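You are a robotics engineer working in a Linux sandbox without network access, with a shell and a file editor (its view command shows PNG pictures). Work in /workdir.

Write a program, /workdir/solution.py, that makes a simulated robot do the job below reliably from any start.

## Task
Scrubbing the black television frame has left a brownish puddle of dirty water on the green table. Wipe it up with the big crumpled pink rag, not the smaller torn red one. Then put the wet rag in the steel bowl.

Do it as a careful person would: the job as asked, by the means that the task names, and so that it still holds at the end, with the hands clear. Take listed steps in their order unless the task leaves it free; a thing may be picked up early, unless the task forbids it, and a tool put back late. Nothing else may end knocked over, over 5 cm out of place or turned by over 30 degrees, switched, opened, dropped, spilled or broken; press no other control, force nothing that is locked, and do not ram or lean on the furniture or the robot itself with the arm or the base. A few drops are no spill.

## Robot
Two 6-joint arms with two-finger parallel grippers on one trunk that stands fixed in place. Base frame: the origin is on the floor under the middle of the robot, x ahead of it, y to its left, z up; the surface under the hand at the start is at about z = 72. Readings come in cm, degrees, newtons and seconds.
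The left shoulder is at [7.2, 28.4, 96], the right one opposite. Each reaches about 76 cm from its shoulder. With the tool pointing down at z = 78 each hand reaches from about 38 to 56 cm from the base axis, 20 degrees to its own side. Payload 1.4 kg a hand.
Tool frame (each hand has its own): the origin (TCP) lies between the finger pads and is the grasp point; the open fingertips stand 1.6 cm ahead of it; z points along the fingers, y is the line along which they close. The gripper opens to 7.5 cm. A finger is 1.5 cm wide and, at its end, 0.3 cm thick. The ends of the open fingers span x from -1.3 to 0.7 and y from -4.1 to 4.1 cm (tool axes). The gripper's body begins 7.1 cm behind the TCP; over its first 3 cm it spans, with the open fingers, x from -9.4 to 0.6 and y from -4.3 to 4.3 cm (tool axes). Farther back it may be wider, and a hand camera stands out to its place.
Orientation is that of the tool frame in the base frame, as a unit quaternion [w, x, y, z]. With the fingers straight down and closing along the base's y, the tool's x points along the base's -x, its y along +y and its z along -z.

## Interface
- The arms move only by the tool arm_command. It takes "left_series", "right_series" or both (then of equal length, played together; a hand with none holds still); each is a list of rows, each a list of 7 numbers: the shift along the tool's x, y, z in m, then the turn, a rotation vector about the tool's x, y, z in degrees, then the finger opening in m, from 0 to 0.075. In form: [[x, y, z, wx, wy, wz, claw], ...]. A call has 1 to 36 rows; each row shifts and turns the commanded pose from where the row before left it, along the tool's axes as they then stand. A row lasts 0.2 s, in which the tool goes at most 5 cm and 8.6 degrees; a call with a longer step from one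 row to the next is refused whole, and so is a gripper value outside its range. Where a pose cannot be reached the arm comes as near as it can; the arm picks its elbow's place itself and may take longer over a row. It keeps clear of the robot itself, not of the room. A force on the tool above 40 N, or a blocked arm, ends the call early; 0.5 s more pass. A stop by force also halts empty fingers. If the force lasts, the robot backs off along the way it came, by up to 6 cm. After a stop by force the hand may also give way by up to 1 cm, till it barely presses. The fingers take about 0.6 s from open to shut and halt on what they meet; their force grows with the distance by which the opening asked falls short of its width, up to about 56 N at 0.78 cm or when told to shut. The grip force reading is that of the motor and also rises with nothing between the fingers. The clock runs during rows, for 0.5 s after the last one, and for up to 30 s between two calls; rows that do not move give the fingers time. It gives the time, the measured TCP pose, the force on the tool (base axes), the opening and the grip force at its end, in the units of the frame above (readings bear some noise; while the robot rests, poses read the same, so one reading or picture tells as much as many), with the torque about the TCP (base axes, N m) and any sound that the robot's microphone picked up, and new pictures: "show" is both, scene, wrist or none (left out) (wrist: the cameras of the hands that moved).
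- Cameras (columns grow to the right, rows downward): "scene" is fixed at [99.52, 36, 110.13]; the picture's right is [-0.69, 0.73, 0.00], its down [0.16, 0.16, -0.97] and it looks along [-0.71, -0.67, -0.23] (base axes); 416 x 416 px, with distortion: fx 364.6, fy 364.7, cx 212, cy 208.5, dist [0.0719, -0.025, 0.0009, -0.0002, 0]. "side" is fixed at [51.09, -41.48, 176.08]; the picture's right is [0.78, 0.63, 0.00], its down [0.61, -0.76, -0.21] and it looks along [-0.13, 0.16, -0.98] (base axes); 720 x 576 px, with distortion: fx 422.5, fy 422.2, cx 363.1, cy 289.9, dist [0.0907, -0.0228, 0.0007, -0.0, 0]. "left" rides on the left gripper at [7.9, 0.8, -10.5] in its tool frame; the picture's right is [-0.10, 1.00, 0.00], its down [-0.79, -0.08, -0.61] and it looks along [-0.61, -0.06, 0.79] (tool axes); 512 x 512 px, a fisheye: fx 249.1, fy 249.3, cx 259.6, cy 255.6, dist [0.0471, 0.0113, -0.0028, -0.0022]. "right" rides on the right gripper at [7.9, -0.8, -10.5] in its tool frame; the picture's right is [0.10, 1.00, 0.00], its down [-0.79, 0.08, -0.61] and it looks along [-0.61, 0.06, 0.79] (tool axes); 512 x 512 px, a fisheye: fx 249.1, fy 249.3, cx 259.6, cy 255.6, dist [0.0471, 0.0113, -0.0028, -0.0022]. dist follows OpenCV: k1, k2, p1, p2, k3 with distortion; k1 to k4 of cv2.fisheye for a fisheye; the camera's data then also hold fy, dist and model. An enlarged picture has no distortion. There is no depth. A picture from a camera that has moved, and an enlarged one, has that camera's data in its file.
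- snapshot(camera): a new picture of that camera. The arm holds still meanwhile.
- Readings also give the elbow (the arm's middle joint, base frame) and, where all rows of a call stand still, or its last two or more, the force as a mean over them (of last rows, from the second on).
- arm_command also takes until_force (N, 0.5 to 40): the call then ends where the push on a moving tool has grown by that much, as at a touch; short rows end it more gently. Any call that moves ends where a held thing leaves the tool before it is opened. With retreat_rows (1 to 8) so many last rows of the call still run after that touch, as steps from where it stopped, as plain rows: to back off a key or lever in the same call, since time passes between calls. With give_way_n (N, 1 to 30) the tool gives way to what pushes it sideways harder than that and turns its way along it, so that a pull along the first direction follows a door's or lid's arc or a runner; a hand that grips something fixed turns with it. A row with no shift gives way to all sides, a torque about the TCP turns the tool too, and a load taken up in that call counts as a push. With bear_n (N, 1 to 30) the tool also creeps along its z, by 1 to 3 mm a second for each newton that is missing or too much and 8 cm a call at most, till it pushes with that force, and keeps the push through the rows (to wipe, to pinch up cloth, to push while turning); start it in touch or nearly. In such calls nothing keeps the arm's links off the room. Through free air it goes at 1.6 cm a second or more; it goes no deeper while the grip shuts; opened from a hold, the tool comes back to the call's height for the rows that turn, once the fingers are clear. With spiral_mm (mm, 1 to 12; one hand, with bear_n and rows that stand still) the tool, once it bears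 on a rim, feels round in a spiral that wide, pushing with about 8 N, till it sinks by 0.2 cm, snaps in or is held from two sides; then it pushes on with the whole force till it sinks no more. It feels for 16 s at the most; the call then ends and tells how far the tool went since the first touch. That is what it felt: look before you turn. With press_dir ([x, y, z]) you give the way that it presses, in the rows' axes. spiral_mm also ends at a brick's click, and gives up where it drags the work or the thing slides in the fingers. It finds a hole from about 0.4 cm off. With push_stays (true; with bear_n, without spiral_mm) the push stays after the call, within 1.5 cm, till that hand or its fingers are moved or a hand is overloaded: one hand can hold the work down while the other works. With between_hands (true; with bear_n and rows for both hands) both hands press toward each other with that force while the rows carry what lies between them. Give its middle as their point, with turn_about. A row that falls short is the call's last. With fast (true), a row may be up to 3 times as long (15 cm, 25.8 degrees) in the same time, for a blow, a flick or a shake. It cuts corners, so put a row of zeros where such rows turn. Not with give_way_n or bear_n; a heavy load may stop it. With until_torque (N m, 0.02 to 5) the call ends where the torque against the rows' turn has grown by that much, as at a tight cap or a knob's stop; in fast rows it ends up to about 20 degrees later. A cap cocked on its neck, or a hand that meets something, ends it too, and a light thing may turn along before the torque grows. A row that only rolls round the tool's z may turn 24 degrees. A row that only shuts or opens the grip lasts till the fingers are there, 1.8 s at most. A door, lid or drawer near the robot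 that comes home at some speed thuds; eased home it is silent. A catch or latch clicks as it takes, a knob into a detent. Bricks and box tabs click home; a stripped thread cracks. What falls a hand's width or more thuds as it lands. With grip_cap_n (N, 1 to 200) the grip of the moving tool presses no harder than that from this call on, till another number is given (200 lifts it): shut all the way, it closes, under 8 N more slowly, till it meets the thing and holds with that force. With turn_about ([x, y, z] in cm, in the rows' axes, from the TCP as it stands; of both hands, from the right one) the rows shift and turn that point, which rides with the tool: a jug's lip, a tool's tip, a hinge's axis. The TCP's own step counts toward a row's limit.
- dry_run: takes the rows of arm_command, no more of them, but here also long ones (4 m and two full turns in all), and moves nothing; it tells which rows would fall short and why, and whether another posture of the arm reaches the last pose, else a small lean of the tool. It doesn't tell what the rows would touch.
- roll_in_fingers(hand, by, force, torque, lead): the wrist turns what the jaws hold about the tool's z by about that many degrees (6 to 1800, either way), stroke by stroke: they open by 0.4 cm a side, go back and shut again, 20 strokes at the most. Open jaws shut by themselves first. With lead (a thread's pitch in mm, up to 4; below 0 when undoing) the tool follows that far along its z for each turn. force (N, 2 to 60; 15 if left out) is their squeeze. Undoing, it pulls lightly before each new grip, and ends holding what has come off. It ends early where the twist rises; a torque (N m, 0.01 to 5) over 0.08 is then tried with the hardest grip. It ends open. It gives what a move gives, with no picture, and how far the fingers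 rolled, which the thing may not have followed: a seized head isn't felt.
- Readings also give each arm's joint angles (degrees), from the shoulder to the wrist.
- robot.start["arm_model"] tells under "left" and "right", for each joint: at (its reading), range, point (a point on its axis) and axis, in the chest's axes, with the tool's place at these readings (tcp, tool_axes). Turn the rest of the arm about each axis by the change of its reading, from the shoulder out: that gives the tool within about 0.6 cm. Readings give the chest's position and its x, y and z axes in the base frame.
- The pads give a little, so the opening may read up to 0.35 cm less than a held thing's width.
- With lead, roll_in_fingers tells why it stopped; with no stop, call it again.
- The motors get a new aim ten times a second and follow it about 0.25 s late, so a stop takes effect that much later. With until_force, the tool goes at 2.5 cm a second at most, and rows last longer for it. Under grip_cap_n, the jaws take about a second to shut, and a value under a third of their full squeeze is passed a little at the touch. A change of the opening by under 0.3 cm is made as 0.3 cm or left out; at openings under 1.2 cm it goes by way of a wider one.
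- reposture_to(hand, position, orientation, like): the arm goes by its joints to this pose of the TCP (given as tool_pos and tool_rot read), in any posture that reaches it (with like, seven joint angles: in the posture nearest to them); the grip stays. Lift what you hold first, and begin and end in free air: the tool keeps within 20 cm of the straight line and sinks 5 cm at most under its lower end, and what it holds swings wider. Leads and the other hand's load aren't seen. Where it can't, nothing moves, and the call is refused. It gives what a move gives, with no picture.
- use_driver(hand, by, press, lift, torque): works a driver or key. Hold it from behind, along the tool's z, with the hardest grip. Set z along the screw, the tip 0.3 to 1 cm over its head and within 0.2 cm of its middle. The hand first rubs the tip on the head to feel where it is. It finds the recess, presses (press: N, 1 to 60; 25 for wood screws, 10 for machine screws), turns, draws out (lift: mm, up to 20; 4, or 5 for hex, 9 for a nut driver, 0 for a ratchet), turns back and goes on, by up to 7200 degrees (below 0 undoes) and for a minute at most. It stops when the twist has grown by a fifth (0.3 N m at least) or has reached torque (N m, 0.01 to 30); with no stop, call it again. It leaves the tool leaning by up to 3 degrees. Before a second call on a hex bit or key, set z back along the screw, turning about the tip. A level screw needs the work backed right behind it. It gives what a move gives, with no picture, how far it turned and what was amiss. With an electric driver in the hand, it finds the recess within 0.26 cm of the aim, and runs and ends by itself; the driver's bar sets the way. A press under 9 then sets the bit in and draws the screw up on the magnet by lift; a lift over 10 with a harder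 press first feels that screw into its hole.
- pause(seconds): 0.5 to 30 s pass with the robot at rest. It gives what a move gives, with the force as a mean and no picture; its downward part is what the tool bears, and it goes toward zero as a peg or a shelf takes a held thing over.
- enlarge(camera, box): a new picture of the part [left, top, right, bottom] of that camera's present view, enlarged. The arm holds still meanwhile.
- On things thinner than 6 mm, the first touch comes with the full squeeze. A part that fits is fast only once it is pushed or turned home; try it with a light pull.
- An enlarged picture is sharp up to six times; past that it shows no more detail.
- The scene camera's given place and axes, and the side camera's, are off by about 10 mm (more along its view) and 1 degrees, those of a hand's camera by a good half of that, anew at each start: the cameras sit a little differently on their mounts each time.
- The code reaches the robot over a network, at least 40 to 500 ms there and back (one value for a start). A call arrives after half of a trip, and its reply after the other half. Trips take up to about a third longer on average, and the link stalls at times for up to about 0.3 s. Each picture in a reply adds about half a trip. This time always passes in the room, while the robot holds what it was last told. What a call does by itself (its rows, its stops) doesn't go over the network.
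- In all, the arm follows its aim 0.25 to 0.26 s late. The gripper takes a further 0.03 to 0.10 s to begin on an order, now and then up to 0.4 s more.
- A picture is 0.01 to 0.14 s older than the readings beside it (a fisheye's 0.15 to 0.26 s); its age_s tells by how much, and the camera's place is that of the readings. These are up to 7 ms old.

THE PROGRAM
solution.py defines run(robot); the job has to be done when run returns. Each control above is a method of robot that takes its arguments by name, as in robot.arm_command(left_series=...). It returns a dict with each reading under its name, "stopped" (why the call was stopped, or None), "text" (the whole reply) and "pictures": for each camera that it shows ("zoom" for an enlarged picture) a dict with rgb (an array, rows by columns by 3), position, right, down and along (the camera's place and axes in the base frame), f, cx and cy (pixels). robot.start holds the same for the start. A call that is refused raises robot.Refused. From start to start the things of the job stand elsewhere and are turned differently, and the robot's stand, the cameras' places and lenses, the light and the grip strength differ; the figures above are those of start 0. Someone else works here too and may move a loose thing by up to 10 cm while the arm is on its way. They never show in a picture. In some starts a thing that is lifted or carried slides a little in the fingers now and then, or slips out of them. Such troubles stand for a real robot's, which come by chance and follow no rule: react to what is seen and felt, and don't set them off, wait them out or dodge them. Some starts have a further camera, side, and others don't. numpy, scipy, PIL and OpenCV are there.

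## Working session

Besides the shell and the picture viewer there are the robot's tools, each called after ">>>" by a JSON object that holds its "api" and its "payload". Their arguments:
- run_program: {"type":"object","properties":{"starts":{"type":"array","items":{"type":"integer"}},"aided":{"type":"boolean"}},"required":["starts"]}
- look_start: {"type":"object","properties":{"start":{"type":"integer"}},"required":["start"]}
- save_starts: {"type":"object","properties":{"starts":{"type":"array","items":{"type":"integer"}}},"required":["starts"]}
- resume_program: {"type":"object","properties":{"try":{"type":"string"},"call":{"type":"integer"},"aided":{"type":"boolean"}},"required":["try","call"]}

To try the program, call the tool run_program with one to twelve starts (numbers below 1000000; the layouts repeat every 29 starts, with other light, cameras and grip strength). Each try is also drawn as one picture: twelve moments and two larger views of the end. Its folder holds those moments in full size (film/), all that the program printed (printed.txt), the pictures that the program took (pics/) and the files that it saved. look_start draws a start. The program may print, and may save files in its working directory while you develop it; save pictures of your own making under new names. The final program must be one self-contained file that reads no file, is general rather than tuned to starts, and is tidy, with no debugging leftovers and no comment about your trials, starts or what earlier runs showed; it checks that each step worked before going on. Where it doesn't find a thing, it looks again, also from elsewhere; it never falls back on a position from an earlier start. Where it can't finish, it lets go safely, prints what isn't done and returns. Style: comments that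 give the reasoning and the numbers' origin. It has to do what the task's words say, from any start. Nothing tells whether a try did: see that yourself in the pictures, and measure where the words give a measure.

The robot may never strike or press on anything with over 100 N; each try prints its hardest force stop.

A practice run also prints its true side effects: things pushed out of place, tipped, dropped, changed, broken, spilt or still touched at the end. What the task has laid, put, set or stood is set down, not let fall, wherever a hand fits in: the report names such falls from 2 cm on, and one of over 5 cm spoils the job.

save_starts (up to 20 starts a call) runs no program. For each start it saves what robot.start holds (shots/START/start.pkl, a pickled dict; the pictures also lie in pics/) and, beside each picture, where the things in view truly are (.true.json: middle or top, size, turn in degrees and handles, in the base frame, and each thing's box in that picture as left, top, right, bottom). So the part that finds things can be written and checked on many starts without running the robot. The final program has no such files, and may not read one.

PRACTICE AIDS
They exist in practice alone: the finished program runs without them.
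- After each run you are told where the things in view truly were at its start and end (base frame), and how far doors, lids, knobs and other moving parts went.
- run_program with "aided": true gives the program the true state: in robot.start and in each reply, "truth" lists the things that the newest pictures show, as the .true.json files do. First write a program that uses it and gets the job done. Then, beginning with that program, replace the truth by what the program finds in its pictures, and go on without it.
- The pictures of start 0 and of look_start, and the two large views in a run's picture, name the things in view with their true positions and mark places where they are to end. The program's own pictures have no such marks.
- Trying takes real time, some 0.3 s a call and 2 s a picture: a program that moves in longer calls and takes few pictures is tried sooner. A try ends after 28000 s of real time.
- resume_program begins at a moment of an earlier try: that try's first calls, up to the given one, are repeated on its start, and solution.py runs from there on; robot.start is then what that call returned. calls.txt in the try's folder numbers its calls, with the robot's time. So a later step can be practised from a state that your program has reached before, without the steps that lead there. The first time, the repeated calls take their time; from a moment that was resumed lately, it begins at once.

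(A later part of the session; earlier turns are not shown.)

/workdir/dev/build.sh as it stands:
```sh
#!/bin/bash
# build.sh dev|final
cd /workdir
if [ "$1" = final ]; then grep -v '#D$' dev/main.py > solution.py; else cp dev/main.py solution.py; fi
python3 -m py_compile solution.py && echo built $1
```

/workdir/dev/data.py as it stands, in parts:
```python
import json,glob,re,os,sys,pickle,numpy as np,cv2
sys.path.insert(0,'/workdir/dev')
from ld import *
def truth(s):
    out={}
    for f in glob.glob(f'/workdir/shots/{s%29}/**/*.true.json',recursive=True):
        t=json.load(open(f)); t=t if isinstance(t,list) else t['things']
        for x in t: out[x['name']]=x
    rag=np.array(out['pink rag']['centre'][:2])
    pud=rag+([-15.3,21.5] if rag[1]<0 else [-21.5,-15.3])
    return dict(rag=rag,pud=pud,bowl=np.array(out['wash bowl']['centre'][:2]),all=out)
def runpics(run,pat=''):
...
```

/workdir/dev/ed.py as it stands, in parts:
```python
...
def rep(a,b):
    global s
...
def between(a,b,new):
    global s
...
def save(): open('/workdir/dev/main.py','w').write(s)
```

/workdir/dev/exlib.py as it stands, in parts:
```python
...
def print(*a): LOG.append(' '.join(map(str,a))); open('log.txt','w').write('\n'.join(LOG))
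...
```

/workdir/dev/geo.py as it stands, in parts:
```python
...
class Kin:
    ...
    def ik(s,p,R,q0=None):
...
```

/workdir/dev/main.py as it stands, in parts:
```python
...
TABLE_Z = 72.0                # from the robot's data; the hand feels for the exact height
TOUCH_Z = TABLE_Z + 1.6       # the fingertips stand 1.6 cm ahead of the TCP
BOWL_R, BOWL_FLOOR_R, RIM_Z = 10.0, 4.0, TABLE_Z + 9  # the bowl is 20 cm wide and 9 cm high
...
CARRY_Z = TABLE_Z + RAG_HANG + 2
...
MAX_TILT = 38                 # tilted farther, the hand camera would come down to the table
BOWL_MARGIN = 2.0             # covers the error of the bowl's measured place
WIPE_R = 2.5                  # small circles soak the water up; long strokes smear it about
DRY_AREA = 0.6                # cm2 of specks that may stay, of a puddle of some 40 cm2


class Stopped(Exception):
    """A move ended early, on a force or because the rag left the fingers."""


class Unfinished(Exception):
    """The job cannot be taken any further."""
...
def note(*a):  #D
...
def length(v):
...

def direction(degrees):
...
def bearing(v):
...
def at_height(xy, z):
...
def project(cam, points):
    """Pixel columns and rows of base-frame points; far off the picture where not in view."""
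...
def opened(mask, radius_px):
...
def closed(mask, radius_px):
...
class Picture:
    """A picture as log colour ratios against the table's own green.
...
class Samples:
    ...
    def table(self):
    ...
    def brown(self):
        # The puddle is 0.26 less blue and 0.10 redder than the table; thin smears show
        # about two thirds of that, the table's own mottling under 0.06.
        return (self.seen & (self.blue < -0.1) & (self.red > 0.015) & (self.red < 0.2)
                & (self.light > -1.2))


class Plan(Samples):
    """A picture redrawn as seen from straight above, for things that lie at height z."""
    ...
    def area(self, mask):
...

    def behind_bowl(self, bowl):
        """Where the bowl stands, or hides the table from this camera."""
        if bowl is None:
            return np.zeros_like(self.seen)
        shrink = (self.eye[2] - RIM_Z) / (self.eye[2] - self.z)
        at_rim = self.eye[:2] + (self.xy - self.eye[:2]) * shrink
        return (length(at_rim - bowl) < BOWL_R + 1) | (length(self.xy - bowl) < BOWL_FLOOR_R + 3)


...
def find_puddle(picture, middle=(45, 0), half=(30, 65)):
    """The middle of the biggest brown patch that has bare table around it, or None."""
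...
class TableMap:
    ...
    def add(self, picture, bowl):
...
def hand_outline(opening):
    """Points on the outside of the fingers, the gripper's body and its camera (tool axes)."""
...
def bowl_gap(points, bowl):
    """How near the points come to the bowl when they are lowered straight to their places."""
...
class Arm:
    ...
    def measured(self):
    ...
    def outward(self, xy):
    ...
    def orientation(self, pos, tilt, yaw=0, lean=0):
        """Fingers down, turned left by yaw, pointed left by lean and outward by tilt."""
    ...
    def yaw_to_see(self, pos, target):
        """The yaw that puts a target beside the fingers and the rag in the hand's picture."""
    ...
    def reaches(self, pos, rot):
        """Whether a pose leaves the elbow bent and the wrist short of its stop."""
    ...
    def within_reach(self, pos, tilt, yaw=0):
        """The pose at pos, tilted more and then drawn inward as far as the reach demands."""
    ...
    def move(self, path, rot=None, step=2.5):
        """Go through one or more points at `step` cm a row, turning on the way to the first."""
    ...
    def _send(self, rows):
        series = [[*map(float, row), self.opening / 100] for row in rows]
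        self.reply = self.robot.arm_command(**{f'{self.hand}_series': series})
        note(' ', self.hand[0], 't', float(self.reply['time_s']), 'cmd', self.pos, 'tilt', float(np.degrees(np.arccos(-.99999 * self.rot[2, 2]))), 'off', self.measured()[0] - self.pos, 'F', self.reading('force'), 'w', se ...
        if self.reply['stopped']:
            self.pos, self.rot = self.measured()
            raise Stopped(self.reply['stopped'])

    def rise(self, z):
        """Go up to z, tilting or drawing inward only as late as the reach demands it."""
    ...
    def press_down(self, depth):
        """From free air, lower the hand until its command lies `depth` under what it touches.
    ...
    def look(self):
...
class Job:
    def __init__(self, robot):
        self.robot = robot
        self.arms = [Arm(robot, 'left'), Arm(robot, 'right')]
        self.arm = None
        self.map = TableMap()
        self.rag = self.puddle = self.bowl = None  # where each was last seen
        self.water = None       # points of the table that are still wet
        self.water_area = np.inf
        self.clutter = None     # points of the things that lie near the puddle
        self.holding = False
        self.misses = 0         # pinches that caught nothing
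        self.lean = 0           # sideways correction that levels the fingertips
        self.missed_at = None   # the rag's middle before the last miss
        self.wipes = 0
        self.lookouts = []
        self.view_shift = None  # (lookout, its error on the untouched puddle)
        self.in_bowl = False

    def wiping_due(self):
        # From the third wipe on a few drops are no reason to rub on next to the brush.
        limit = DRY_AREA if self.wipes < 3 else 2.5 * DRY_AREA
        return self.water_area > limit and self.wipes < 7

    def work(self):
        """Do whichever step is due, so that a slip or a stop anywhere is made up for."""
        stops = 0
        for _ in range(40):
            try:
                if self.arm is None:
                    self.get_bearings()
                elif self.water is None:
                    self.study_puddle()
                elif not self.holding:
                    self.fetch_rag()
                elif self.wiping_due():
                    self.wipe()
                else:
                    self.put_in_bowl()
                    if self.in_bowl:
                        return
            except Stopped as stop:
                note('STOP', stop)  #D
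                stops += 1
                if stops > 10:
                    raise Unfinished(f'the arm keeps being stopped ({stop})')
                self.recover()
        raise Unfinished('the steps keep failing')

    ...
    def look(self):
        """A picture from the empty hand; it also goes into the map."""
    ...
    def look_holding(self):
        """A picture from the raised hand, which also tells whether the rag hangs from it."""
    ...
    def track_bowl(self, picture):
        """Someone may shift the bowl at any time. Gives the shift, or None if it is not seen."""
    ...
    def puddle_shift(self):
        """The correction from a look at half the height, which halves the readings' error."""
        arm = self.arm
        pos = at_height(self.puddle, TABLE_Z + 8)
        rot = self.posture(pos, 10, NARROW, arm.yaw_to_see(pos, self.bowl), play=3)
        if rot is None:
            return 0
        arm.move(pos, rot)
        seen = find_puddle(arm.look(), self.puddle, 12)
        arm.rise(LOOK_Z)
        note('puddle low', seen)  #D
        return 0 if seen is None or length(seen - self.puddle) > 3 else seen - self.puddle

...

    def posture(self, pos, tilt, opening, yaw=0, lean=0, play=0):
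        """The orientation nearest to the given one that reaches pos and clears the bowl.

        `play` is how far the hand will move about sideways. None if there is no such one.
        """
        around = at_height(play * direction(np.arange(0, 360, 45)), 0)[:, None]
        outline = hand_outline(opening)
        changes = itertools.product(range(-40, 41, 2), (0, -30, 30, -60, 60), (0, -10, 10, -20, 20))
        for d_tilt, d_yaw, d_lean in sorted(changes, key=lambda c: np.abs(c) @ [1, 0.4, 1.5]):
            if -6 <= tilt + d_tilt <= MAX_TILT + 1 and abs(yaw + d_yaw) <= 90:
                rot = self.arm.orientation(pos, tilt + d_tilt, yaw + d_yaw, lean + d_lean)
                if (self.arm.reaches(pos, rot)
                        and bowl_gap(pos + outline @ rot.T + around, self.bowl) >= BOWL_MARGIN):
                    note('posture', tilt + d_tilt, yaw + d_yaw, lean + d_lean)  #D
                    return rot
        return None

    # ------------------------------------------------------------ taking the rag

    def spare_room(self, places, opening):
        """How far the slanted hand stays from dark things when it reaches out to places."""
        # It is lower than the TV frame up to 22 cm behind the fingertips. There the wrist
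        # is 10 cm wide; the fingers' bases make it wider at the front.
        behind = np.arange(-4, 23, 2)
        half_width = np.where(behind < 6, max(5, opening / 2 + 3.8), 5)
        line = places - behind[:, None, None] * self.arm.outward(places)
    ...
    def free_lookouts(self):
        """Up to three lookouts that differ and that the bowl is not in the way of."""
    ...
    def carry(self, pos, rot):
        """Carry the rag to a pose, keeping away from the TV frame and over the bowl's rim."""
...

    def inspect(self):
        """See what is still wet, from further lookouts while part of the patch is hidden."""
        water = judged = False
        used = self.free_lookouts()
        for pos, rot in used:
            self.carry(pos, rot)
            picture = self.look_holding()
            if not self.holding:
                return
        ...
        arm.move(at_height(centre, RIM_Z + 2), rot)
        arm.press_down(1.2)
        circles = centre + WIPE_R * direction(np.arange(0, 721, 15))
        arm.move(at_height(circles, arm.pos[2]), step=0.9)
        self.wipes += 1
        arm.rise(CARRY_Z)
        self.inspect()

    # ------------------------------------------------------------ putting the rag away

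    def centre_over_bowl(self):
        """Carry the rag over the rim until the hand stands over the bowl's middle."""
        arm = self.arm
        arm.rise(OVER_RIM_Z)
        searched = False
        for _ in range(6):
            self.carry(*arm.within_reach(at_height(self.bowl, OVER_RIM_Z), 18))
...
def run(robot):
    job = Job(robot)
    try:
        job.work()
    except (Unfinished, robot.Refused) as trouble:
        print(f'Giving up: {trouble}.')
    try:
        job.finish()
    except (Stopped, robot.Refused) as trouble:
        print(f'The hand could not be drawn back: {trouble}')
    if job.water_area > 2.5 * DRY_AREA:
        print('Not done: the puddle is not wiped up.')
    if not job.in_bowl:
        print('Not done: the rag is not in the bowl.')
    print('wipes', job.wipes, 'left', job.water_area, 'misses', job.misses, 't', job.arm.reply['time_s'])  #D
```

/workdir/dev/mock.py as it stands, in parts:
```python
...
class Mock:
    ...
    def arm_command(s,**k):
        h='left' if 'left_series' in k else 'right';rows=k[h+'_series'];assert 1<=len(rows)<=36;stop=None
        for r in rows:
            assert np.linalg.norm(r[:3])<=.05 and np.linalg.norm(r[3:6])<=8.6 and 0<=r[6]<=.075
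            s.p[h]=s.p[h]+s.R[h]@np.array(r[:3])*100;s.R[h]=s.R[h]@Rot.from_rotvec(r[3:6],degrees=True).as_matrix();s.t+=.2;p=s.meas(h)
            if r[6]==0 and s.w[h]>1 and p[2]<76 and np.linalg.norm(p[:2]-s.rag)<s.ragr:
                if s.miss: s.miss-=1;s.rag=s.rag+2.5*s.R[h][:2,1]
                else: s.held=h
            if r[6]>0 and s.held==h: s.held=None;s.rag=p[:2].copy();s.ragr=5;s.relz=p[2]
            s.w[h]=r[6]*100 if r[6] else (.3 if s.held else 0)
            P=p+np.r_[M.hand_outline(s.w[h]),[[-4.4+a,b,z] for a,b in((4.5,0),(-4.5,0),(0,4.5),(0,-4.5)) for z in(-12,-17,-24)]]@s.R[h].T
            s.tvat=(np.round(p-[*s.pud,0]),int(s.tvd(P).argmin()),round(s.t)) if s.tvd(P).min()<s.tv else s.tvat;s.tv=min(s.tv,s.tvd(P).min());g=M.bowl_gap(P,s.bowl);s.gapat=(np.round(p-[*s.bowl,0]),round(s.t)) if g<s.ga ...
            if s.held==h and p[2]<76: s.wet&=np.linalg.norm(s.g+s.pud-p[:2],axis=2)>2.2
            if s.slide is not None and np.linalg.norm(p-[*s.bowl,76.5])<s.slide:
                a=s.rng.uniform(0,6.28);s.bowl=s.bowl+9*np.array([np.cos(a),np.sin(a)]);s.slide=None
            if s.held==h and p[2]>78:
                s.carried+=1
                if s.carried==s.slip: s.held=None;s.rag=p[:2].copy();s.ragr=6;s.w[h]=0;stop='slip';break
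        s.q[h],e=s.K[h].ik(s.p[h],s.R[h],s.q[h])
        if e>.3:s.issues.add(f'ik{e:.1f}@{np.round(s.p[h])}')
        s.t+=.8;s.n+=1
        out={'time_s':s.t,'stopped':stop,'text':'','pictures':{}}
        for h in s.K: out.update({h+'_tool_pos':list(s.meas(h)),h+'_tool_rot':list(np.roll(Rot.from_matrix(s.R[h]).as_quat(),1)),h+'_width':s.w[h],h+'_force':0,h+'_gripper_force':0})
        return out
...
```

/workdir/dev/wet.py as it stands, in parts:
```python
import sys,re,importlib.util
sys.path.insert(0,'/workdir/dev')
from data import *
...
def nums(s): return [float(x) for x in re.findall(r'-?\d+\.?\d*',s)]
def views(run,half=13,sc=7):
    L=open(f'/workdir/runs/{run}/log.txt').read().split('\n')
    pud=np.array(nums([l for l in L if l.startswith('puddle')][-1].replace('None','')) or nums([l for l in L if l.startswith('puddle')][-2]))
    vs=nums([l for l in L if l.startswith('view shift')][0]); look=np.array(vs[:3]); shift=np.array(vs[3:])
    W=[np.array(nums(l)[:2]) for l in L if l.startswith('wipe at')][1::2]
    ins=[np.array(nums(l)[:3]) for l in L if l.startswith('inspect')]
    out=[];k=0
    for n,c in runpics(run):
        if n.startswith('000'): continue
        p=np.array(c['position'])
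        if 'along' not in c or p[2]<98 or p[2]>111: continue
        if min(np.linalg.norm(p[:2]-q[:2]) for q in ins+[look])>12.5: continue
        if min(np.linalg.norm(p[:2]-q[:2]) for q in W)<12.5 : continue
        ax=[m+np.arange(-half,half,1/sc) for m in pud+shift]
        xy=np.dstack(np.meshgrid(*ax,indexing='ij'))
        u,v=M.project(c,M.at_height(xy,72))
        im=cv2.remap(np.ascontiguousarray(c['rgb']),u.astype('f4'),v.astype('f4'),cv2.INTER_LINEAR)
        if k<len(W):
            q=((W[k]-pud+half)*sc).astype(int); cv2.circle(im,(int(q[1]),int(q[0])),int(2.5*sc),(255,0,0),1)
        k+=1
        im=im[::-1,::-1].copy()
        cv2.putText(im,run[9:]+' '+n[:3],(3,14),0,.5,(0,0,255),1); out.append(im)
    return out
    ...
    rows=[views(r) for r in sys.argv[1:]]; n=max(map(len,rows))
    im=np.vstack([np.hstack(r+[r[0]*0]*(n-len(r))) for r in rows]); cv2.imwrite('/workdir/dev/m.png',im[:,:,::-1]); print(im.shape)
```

```bash
cd /workdir && cat > dev/spots.py <<'E'
import sys
sys.path.insert(0,'/workdir/dev')
from wet import *
from scipy.ndimage import median_filter
sel={'101':['075','089'],'109':['089','104'],'107':['092'],'89':['061'],'113':['053','071'],'102':['058'],'98':['062'],'104':['056'],'116':['073'],'117':['059','080'],'119':['067'],'100':['141']}
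tiles=[]
for s,ns in sel.items():
    run='009_start'+s
    L=open(f'/workdir/runs/{run}/log.txt').read().split('\n')
    pud=np.array(nums([l for l in L if l.startswith('puddle') and 'None' not in l][-1]));shift=np.array(nums([l for l in L if l.startswith('view shift')][0])[3:])
    for n in ns:
        c=runpics(run,'^'+n)[0][1];P=M.Plan(M.Picture(c),pud+shift,12,72,8)
        u,v=M.project(c,M.at_height(P.xy,72));im=cv2.remap(np.ascontiguousarray(c['rgb']),u.astype('f4'),v.astype('f4'),1)
        w=P.table().astype('f4');bl=lambda x:cv2.GaussianBlur(x,(0,0),20)
        ref=[bl(ch*w)/(bl(w)+1e-6) for ch in (P.blue,P.red,P.light)]
        db,dr,dl=P.blue-ref[0],P.red-ref[1],P.light-ref[2]
        g=np.zeros_like(im);base=P.seen&(dr>0.0)&(dr<.2)&(dl>-.55)
        areas=[]
        for t,col in ((.04,(0,0,255)),(.06,(0,200,0)),(.08,(255,255,0)),(.11,(255,0,0))):
            m=M.opened(base&(db<-t),1);g[m]=col;areas.append(P.area(m))
        print(s,n,np.round(areas,2),'old',P.area(M.opened(P.brown(),2)))
        t=np.hstack([im[::-1,::-1],g[::-1,::-1]]).copy();cv2.putText(t,s+' '+n,(3,14),0,.5,(0,0,255),1);tiles.append(t)
cv2.imwrite('/workdir/dev/m.png',np.vstack([np.hstack(tiles[i:i+4]) for i in range(0,16,4)])[:,:,::-1])
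E
python3 dev/spots.py
```

```text
101 075 [11.78  9.64  8.23  5.86] old 9.296875
101 089 [4.55 3.28 1.78 0.  ] old 0.34375
109 089 [8.14 6.56 4.94 2.78] old 4.265625
109 104 [2.77 1.33 0.73 0.  ] old 0.734375
107 092 [2.11 1.09 0.52 0.  ] old 0.734375
89 061 [3.83 2.06 1.3  0.62] old 0.875
113 053 [2.48 1.59 0.92 0.22] old 0.734375
113 071 [0.52 0.   0.   0.  ] old 0.0
102 058 [0.91 0.3  0.   0.  ] old 0.0
98 062 [0. 0. 0. 0.] old 0.0
104 056 [0. 0. 0. 0.] old 0.0
116 073 [0.5  0.28 0.   0.  ] old 0.0
117 059 [4.72 3.53 2.7  1.11] old 2.171875
117 080 [2.03 1.41 0.91 0.22] old 0.265625
119 067 [1.56 0.84 0.55 0.08] old 0.0
100 141 [5.81 4.73 4.05 2.72] old 4.640625
```

View /workdir/dev/m.png

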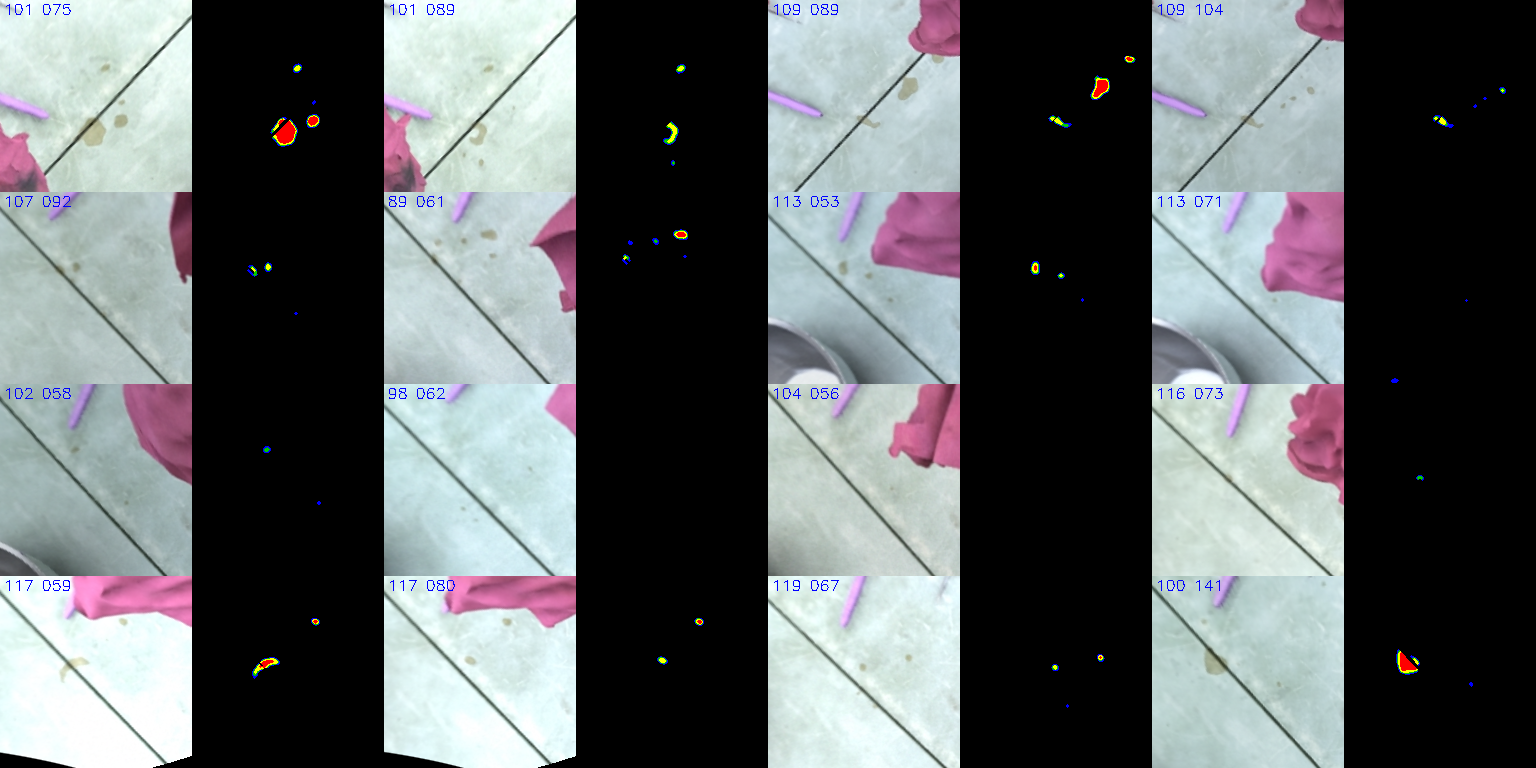

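```bash
cd /workdir/dev && cp main.py main_v1.py && cat ed.py && python3 - <<'E'
from ed import *
rep('''WIPE_R = 2.5                  # small circles soak the water up; long strokes smear it about
DRY_AREA = 0.6                # cm2 of specks that may stay, of a puddle of some 40 cm2
''','''WIPE_R = 4.0                  # the puddle's half length; longer strokes would smear it about
DROPS_AREA = 1.5              # cm2 of thin specks that count as a few drops (the puddle has 40)
''')
rep('''    """A move ended early, on a force or because the rag left the fingers."""''',
'''    """A move ended early: on a force, out of reach, or because the rag left the fingers."""''')
rep('''    def behind_bowl(self, bowl):''','''    def smears(self):
        """Water down to the thinnest specks, told from the bare table right around them."""
        def nearby(values):
            return cv2.GaussianBlur((values * self.table()).astype('f4'), (0, 0), 2.5 * self.scale)

        red, blue, light = (tone - nearby(tone) / (nearby(1) + 1e-6)
                            for tone in (self.red, self.blue, self.light))
        # Thin film is 0.1 to 0.17 less blue than its surroundings, mottling under 0.04.
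        faint = self.seen & (blue < -0.06) & (red > 0) & (red < 0.2) & (light > -0.55)
        return opened(faint, 1) | opened(self.brown(), 2)

    def behind_bowl(self, bowl):''')
rep('''        # The puddle is 0.26 less blue and 0.10 redder than the table; thin smears show
        # about two thirds of that, the table's own mottling under 0.06.
''','''        # The puddle is 0.26 less blue and 0.10 redder than the table.
''')
rep('''        if self.reply['stopped']:
            self.pos, self.rot = self.measured()
            raise Stopped(self.reply['stopped'])
''','''        # A row that falls short ends its call as well, but is only named in the text.
        short = 'out of reach' in self.reply['text']
        if short:
            self.span -= 0.4  # plan with more margin from now on
        if short or self.reply['stopped']:
            self.pos, self.rot = self.measured()
            raise Stopped(self.reply['stopped'] or 'out of reach')
''')
rep('''        self.view_shift = None  # (lookout, its error on the untouched puddle)
''','''        self.view_error = None  # (lookout, how far it misplaces the untouched puddle)
        self.inspected = True   # whether the table has been looked at since the last wipe
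''')
between('''    def wiping_due(self):''','''    def work(self):''','''    def wiping_due(self):
        # Aim for a spotless table, but rub on next to the brush only for more than drops.
        limit = np.interp(self.wipes, (2, 6), (DROPS_AREA / 4, DROPS_AREA))
        return self.water_area > limit and self.wipes < 9

''')
rep('''                elif self.wiping_due():
                    self.wipe()
''','''                elif self.view_error is None:
                    self.try_lookout()
                elif not self.inspected:
                    self.inspect()
                elif self.wiping_due():
                    self.wipe()
''')
rep('for _ in range(40):\n            try:\n                if self.arm is None','for _ in range(60):\n            try:\n                if self.arm is None')
between('''    def posture(self, pos''','''    # ------------------------------------------------------------ taking the rag''','''    def posture(self, pos, tilt, opening, yaw=0, lean=0, play=0, top=None):
        """The orientation nearest to the given one that reaches pos and clears the bowl.

        The hand may also go `play` cm to any side and up to the height `top` in it.
        None if there is no such one.
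        """
        around = at_height(play * direction(np.arange(0, 360, 45)), 0)[:, None]
        extremes = (pos, pos + at_height(play * self.arm.outward(pos), 0),
                    at_height(pos, top or pos[2]))
        outline = hand_outline(opening)
        changes = itertools.product(range(-40, 41, 2), (0, -30, 30, -60, 60), (0, -10, 10, -20, 20))
        for d_tilt, d_yaw, d_lean in sorted(changes, key=lambda c: np.abs(c) @ [1, 0.4, 1.5]):
            if -6 <= tilt + d_tilt <= MAX_TILT + 1 and abs(yaw + d_yaw) <= 90:
                rot = self.arm.orientation(pos, tilt + d_tilt, yaw + d_yaw, lean + d_lean)
                if (all(self.arm.reaches(extreme, rot) for extreme in extremes)
                        and bowl_gap(pos + outline @ rot.T + around, self.bowl) >= BOWL_MARGIN):
                    note('posture', tilt + d_tilt, yaw + d_yaw, lean + d_lean)  #D
                    return rot
        return None

''')
rep("arm.yaw_to_see(pos, self.bowl), play=3)","arm.yaw_to_see(pos, self.bowl), play=3)")
between('''    def inspect(self):''','''    # ------------------------------------------------------------ putting the rag away''','''    def try_lookout(self):
        """The untouched puddle shows how far the lookout's slanting view misplaces things."""
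        seen = None
        for pos, rot in self.free_lookouts()[:1]:
            self.carry(pos, rot)
            picture = self.look_holding()
            if not self.holding:
                return
            self.track_bowl(picture)
            seen = find_puddle(picture, self.puddle, 14)
        self.view_error = self.arm.pos, np.zeros(2) if seen is None else seen - self.puddle
        note('view shift', *self.view_error)  #D

    def inspect(self):
        """See what is still wet, from further lookouts while part of the patch is hidden."""
        water = judged = False
        for pos, rot in self.free_lookouts():
            self.carry(pos, rot)
            picture = self.look_holding()
            if not self.holding:
                return
            self.track_bowl(picture)
            tried, error = self.view_error
            middle = self.puddle + error * (length(pos - tried) < 6)
            plan = Plan(picture, middle, 15, TABLE_Z, 8)
            offsets = plan.xy - middle
            spots = plan.smears() & ~plan.behind_bowl(self.bowl) & (length(offsets) < 14)
            water = water | spots
            judged = judged | closed(plan.table() | spots, 4)
            # Smears reach about 8 cm from the middle; the brush covers a little of that.
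            share = judged[length(offsets) < 8].mean()
            note('inspect', pos, 'area', plan.area(water), 'judged', share)  #D
            plainly_wet = plan.area(water) > DROPS_AREA
            if share > 0.7 or plainly_wet:
                self.water, self.water_area = self.puddle + offsets[water], plan.area(water)
            if share > 0.9 or plainly_wet:
                break
        self.inspected = True

    def clutter_room(self, places):
        return length(places[..., None, :2] - self.clutter).min(-1, initial=np.inf)

    def wipe_centre(self):
        """The place to rub about: on the most water, and off the things nearby."""
        steps = np.arange(-11, 11.1, 0.5)
        places = self.puddle + np.array(list(itertools.product(steps, steps)))
        water = self.water[::1 + len(self.water) // 300]
        # The pressed rag soaks well within 4 cm of the fingers, and thinly beyond.
        cover = np.exp(-(length(places[:, None] - water) / 6)**2).mean(1)
        # 6.5 cm off, only loose cloth brushes a thing. Go nearer only for water that stays.
        keep_off = max(6.5 - self.wipes, 3.5)
        score = cover * np.clip(1 + (self.clutter_room(places) - keep_off) / 3, 0, 1)
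        return places[score.argmax()]

    def wiping_pose(self, centre):
        """(centre, orientation), moved off the bowl if that stands too near."""
        yaw = self.arm.yaw_to_see(centre, self.bowl)
        for extra in range(9):
            place = centre + extra * direction(bearing(centre - self.bowl))
            rot = self.posture(at_height(place, TOUCH_Z), 10, 0, yaw, play=2.5, top=RIM_Z + 5)
            if rot is not None:
                note('wipe at', place, 'extra', extra)  #D
                return place, rot
        raise Unfinished('the bowl leaves no room to wipe')

    def rubbing_path(self):
        """From the pressed hand, a spiral out and another between its turns back in.

        Crumpled cloth touches the table only here and there, so each lap takes a new track.
        The two spirals turn opposite ways, so as not to work a nearby thing off to one side.
        """
        arm = self.arm
        angles = np.arange(0, 541, 20) * (-1)**(self.wipes + 1)
        spiral = at_height(np.linspace(1.5, WIPE_R, len(angles))[:, None] * direction(angles), 0)
        outline = hand_outline(0) @ arm.rot.T + [0, 0, TOUCH_Z - arm.pos[2]]
        keep_off = min(4.5, self.clutter_room(arm.pos) - 2)

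        def free(point):
            return (arm.reaches(point, arm.rot) and self.clutter_room(point) > keep_off
                    and bowl_gap(point + outline, self.bowl) > BOWL_MARGIN)

        # Where something is in the way, the track is drawn in toward the centre.
        shares = np.linspace(1, 0, 11)[:, None]
        return [next(filter(free, arm.pos + shares * offset), arm.pos)
                for offset in (*spiral, *-spiral[::-1])]

    def wipe(self):
        """Lay the rag on the water, rub it about under a light push, and lift it again."""
        arm = self.arm
        wanted = self.wipe_centre()
        self.carry(*arm.within_reach(at_height(wanted, CARRY_Z), 10,
                                     arm.yaw_to_see(wanted, self.bowl)))
        self.track_bowl(self.look_holding())
        if not self.holding:
            return
        # Just over the rim's height, a bowl that stands near is measured best.
        centre, rot = self.wiping_pose(wanted)
        arm.move(at_height(centre, RIM_Z + 5), rot)
        for _ in range(3):
            if (self.track_bowl(arm.look()) or 0) < 1.5:
                break
        centre, rot = self.wiping_pose(wanted)
        arm.move(at_height(centre, RIM_Z + 2), rot)
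        arm.press_down(1.2)  # about 3 N
        path = self.rubbing_path()
        self.wipes, self.inspected = self.wipes + 1, False
        arm.move(path, step=1.4)
        arm.rise(CARRY_Z)

''')
rep("if job.water_area > 2.5 * DRY_AREA:","if job.water_area > DROPS_AREA:")
save()
s=open('mock.py').read()
s=s.replace("if r[6]>0 and s.held==h:","""s.q[h],e=s.K[h].ik(s.p[h],s.R[h],s.q[h]) if not getattr(s,'fast',0) else (s.q[h],0)
            if e>.3: s.issues.add(f'ik{e:.1f}@{np.round(s.p[h])}')
            if r[6]>0 and s.held==h:""")
open('mock.py','w').write(s)
E
grep -n "DRY_AREA\|view_shift" main.py; cd ..; time python3 dev/mock.py 2 11 13 14 22 26 15 17 20 21 23 0 2>&1 | tail -40
```

```text
s=open('/workdir/dev/main.py').read()
def rep(a,b):
    global s
    assert s.count(a)>=1,a
    s=s.replace(a,b)
def between(a,b,new):
    global s
    i=s.index(a);j=s.index(b,i);s=s[:i]+new+s[j:]
def save(): open('/workdir/dev/main.py','w').write(s)
2 {} wet 0.0 off 0.2 z77 tv 9.7  gap 3.0  calls 42 pics 18 t 109 []  w 2 
11 {} wet 0.1 off 0.3 z77 tv 10.2  gap 2.9  calls 32 pics 15 t 83 []  w 1 
13 {} wet 0.4 off 0.9 z77 tv 10.1  gap 2.3  calls 56 pics 23 t 148 []  w 3 SEARCH
14 {} wet 0.0 off 0.3 z77 tv 4.0 (array([16., 12., 81.]), 55, 16) gap 2.9  calls 31 pics 15 t 78 []  w 1 
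22 {} wet 0.0 off 0.6 z77 tv 2.5 (array([10., 13., 86.]), 17, 15) gap 2.6  calls 31 pics 18 t 83 []  w 1 SEARCH
26 {} wet 0.0 off 0.9 z77 tv 5.9  gap 0.9 (array([10., -5., 74.]), 43) calls 49 pics 22 t 142 []  w 3 
15 {} wet 0.0 off 0.7 z77 tv 7.8  gap 2.0  calls 42 pics 18 t 111 []  w 2 
17 {} wet 0.0 off 0.5 z77 tv 9.9  gap 2.7  calls 42 pics 18 t 108 []  w 2 
20 {} wet 0.0 off 0.2 z77 tv 11.1  gap 3.0  calls 29 pics 15 t 77 []  w 1 
21 {} wet 0.0 off 0.4 z77 tv 10.5  gap 2.8  calls 32 pics 15 t 79 []  w 1 
23 {} wet 0.0 off 0.2 z77 tv 8.2  gap 2.9  calls 43 pics 18 t 109 []  w 2 
0 {} wet 0.0 off 0.1 z77 tv 6.2  gap 3.0  calls 40 pics 18 t 108 []  w 2 
real	1m16.314s
user	1m12.898s
sys	0m0.943s
```

```bash
cd /workdir && for s in 13 22 3; do python3 dev/mock.py $s >/dev/null; grep -n -B5 -A8 SEARCH /tmp/mock/log.txt | cut -c1-110; echo; done; dev/build.sh dev; python3 -c "
for s in range(120,175): print(s,s%29,end='; ')"
```

```text
90-holding 0.94
91-inspect [ 51.12 -42.3   95.  ] area 0.5 judged 0.97
92-  r t 124.4 cmd [ 51.12 -42.3  103.  ] tilt 22.0 off [-0.   0.   0.3] F 0 w 0.3 0 
93-  r t 128.8 cmd [ 32.62  -3.46 103.  ] tilt 18.0 off [-0.   0.   0.3] F 0 w 0.3 0 
94-holding 0.91
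95:SEARCH steel bowl
96-  r t 131.8 cmd [ 33. -30. 103.] tilt 28.0 off [-0.   0.   0.3] F 0 w 0.3 0 
97-   rim 0.52 [34.35 -7.01] 8.41
98-  r t 135.0 cmd [ 34.35  -7.01 103.  ] tilt 18.0 off [-0.   0.   0.3] F 0 w 0.3 0 
99-holding 0.91
100-posture 8 0 0
101-  r t 137.4 cmd [34.35 -7.01 92.  ] tilt 8.0 off [-0.   0.   0.3] F 0 w 0.3 0 
102-   rim 0.52 [32.95 -8.18] 9.64
103-   rim 0.54 [32.95 -8.18] 9.64

56-holding 0.94
57-inspect [49.89 18.84 95.  ] area 0.0 judged 0.98
58-  l t 61.0 cmd [ 49.89  18.84 103.  ] tilt 19.0 off [ 0.  -0.   0.3] F 0 w 0.3 0 
59-  l t 63.8 cmd [ 29.6    7.05 103.  ] tilt 18.0 off [ 0.  -0.   0.3] F 0 w 0.3 0 
60-holding 0.89
61:SEARCH steel bowl
62-  l t 66.6 cmd [ 33.01  29.97 103.  ] tilt 28.0 off [ 0.  -0.   0.3] F 0 w 0.3 0 
63-   rim 0.5 [28.96 11.81] 9.27
64-  l t 69.4 cmd [ 28.96  11.81 103.  ] tilt 18.0 off [ 0.  -0.   0.3] F 0 w 0.3 0 
65-holding 0.89
66-   rim 0.27 [27.43 12.58] 9.98
67-bowl [27.43 12.58] shift 1.72
68-posture 8 0 0
69-  l t 71.8 cmd [27.43 12.58 92.  ] tilt 8.0 off [ 0.  -0.   0.3] F 0 w 0.3 0 


built dev
120 4; 121 5; 122 6; 123 7; 124 8; 125 9; 126 10; 127 11; 128 12; 129 13; 130 14; 131 15; 132 16; 133 17; 134 18; 135 19; 136 20; 137 21; 138 22; 139 23; 140 24; 141 25; 142 26; 143 27; 144 28; 145 0; 146 1; 147 2; 148 3; 149 4; 150 5; 151 6; 152 7; 153 8; 154 9; 155 10; 156 11; 157 12; 158 13; 159 14; 160 15; 161 16; 162 17; 163 18; 164 19; 165 20; 166 21; 167 22; 168 23; 169 24; 170 25; 171 26; 172 27; 173 28; 174 0; 
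```

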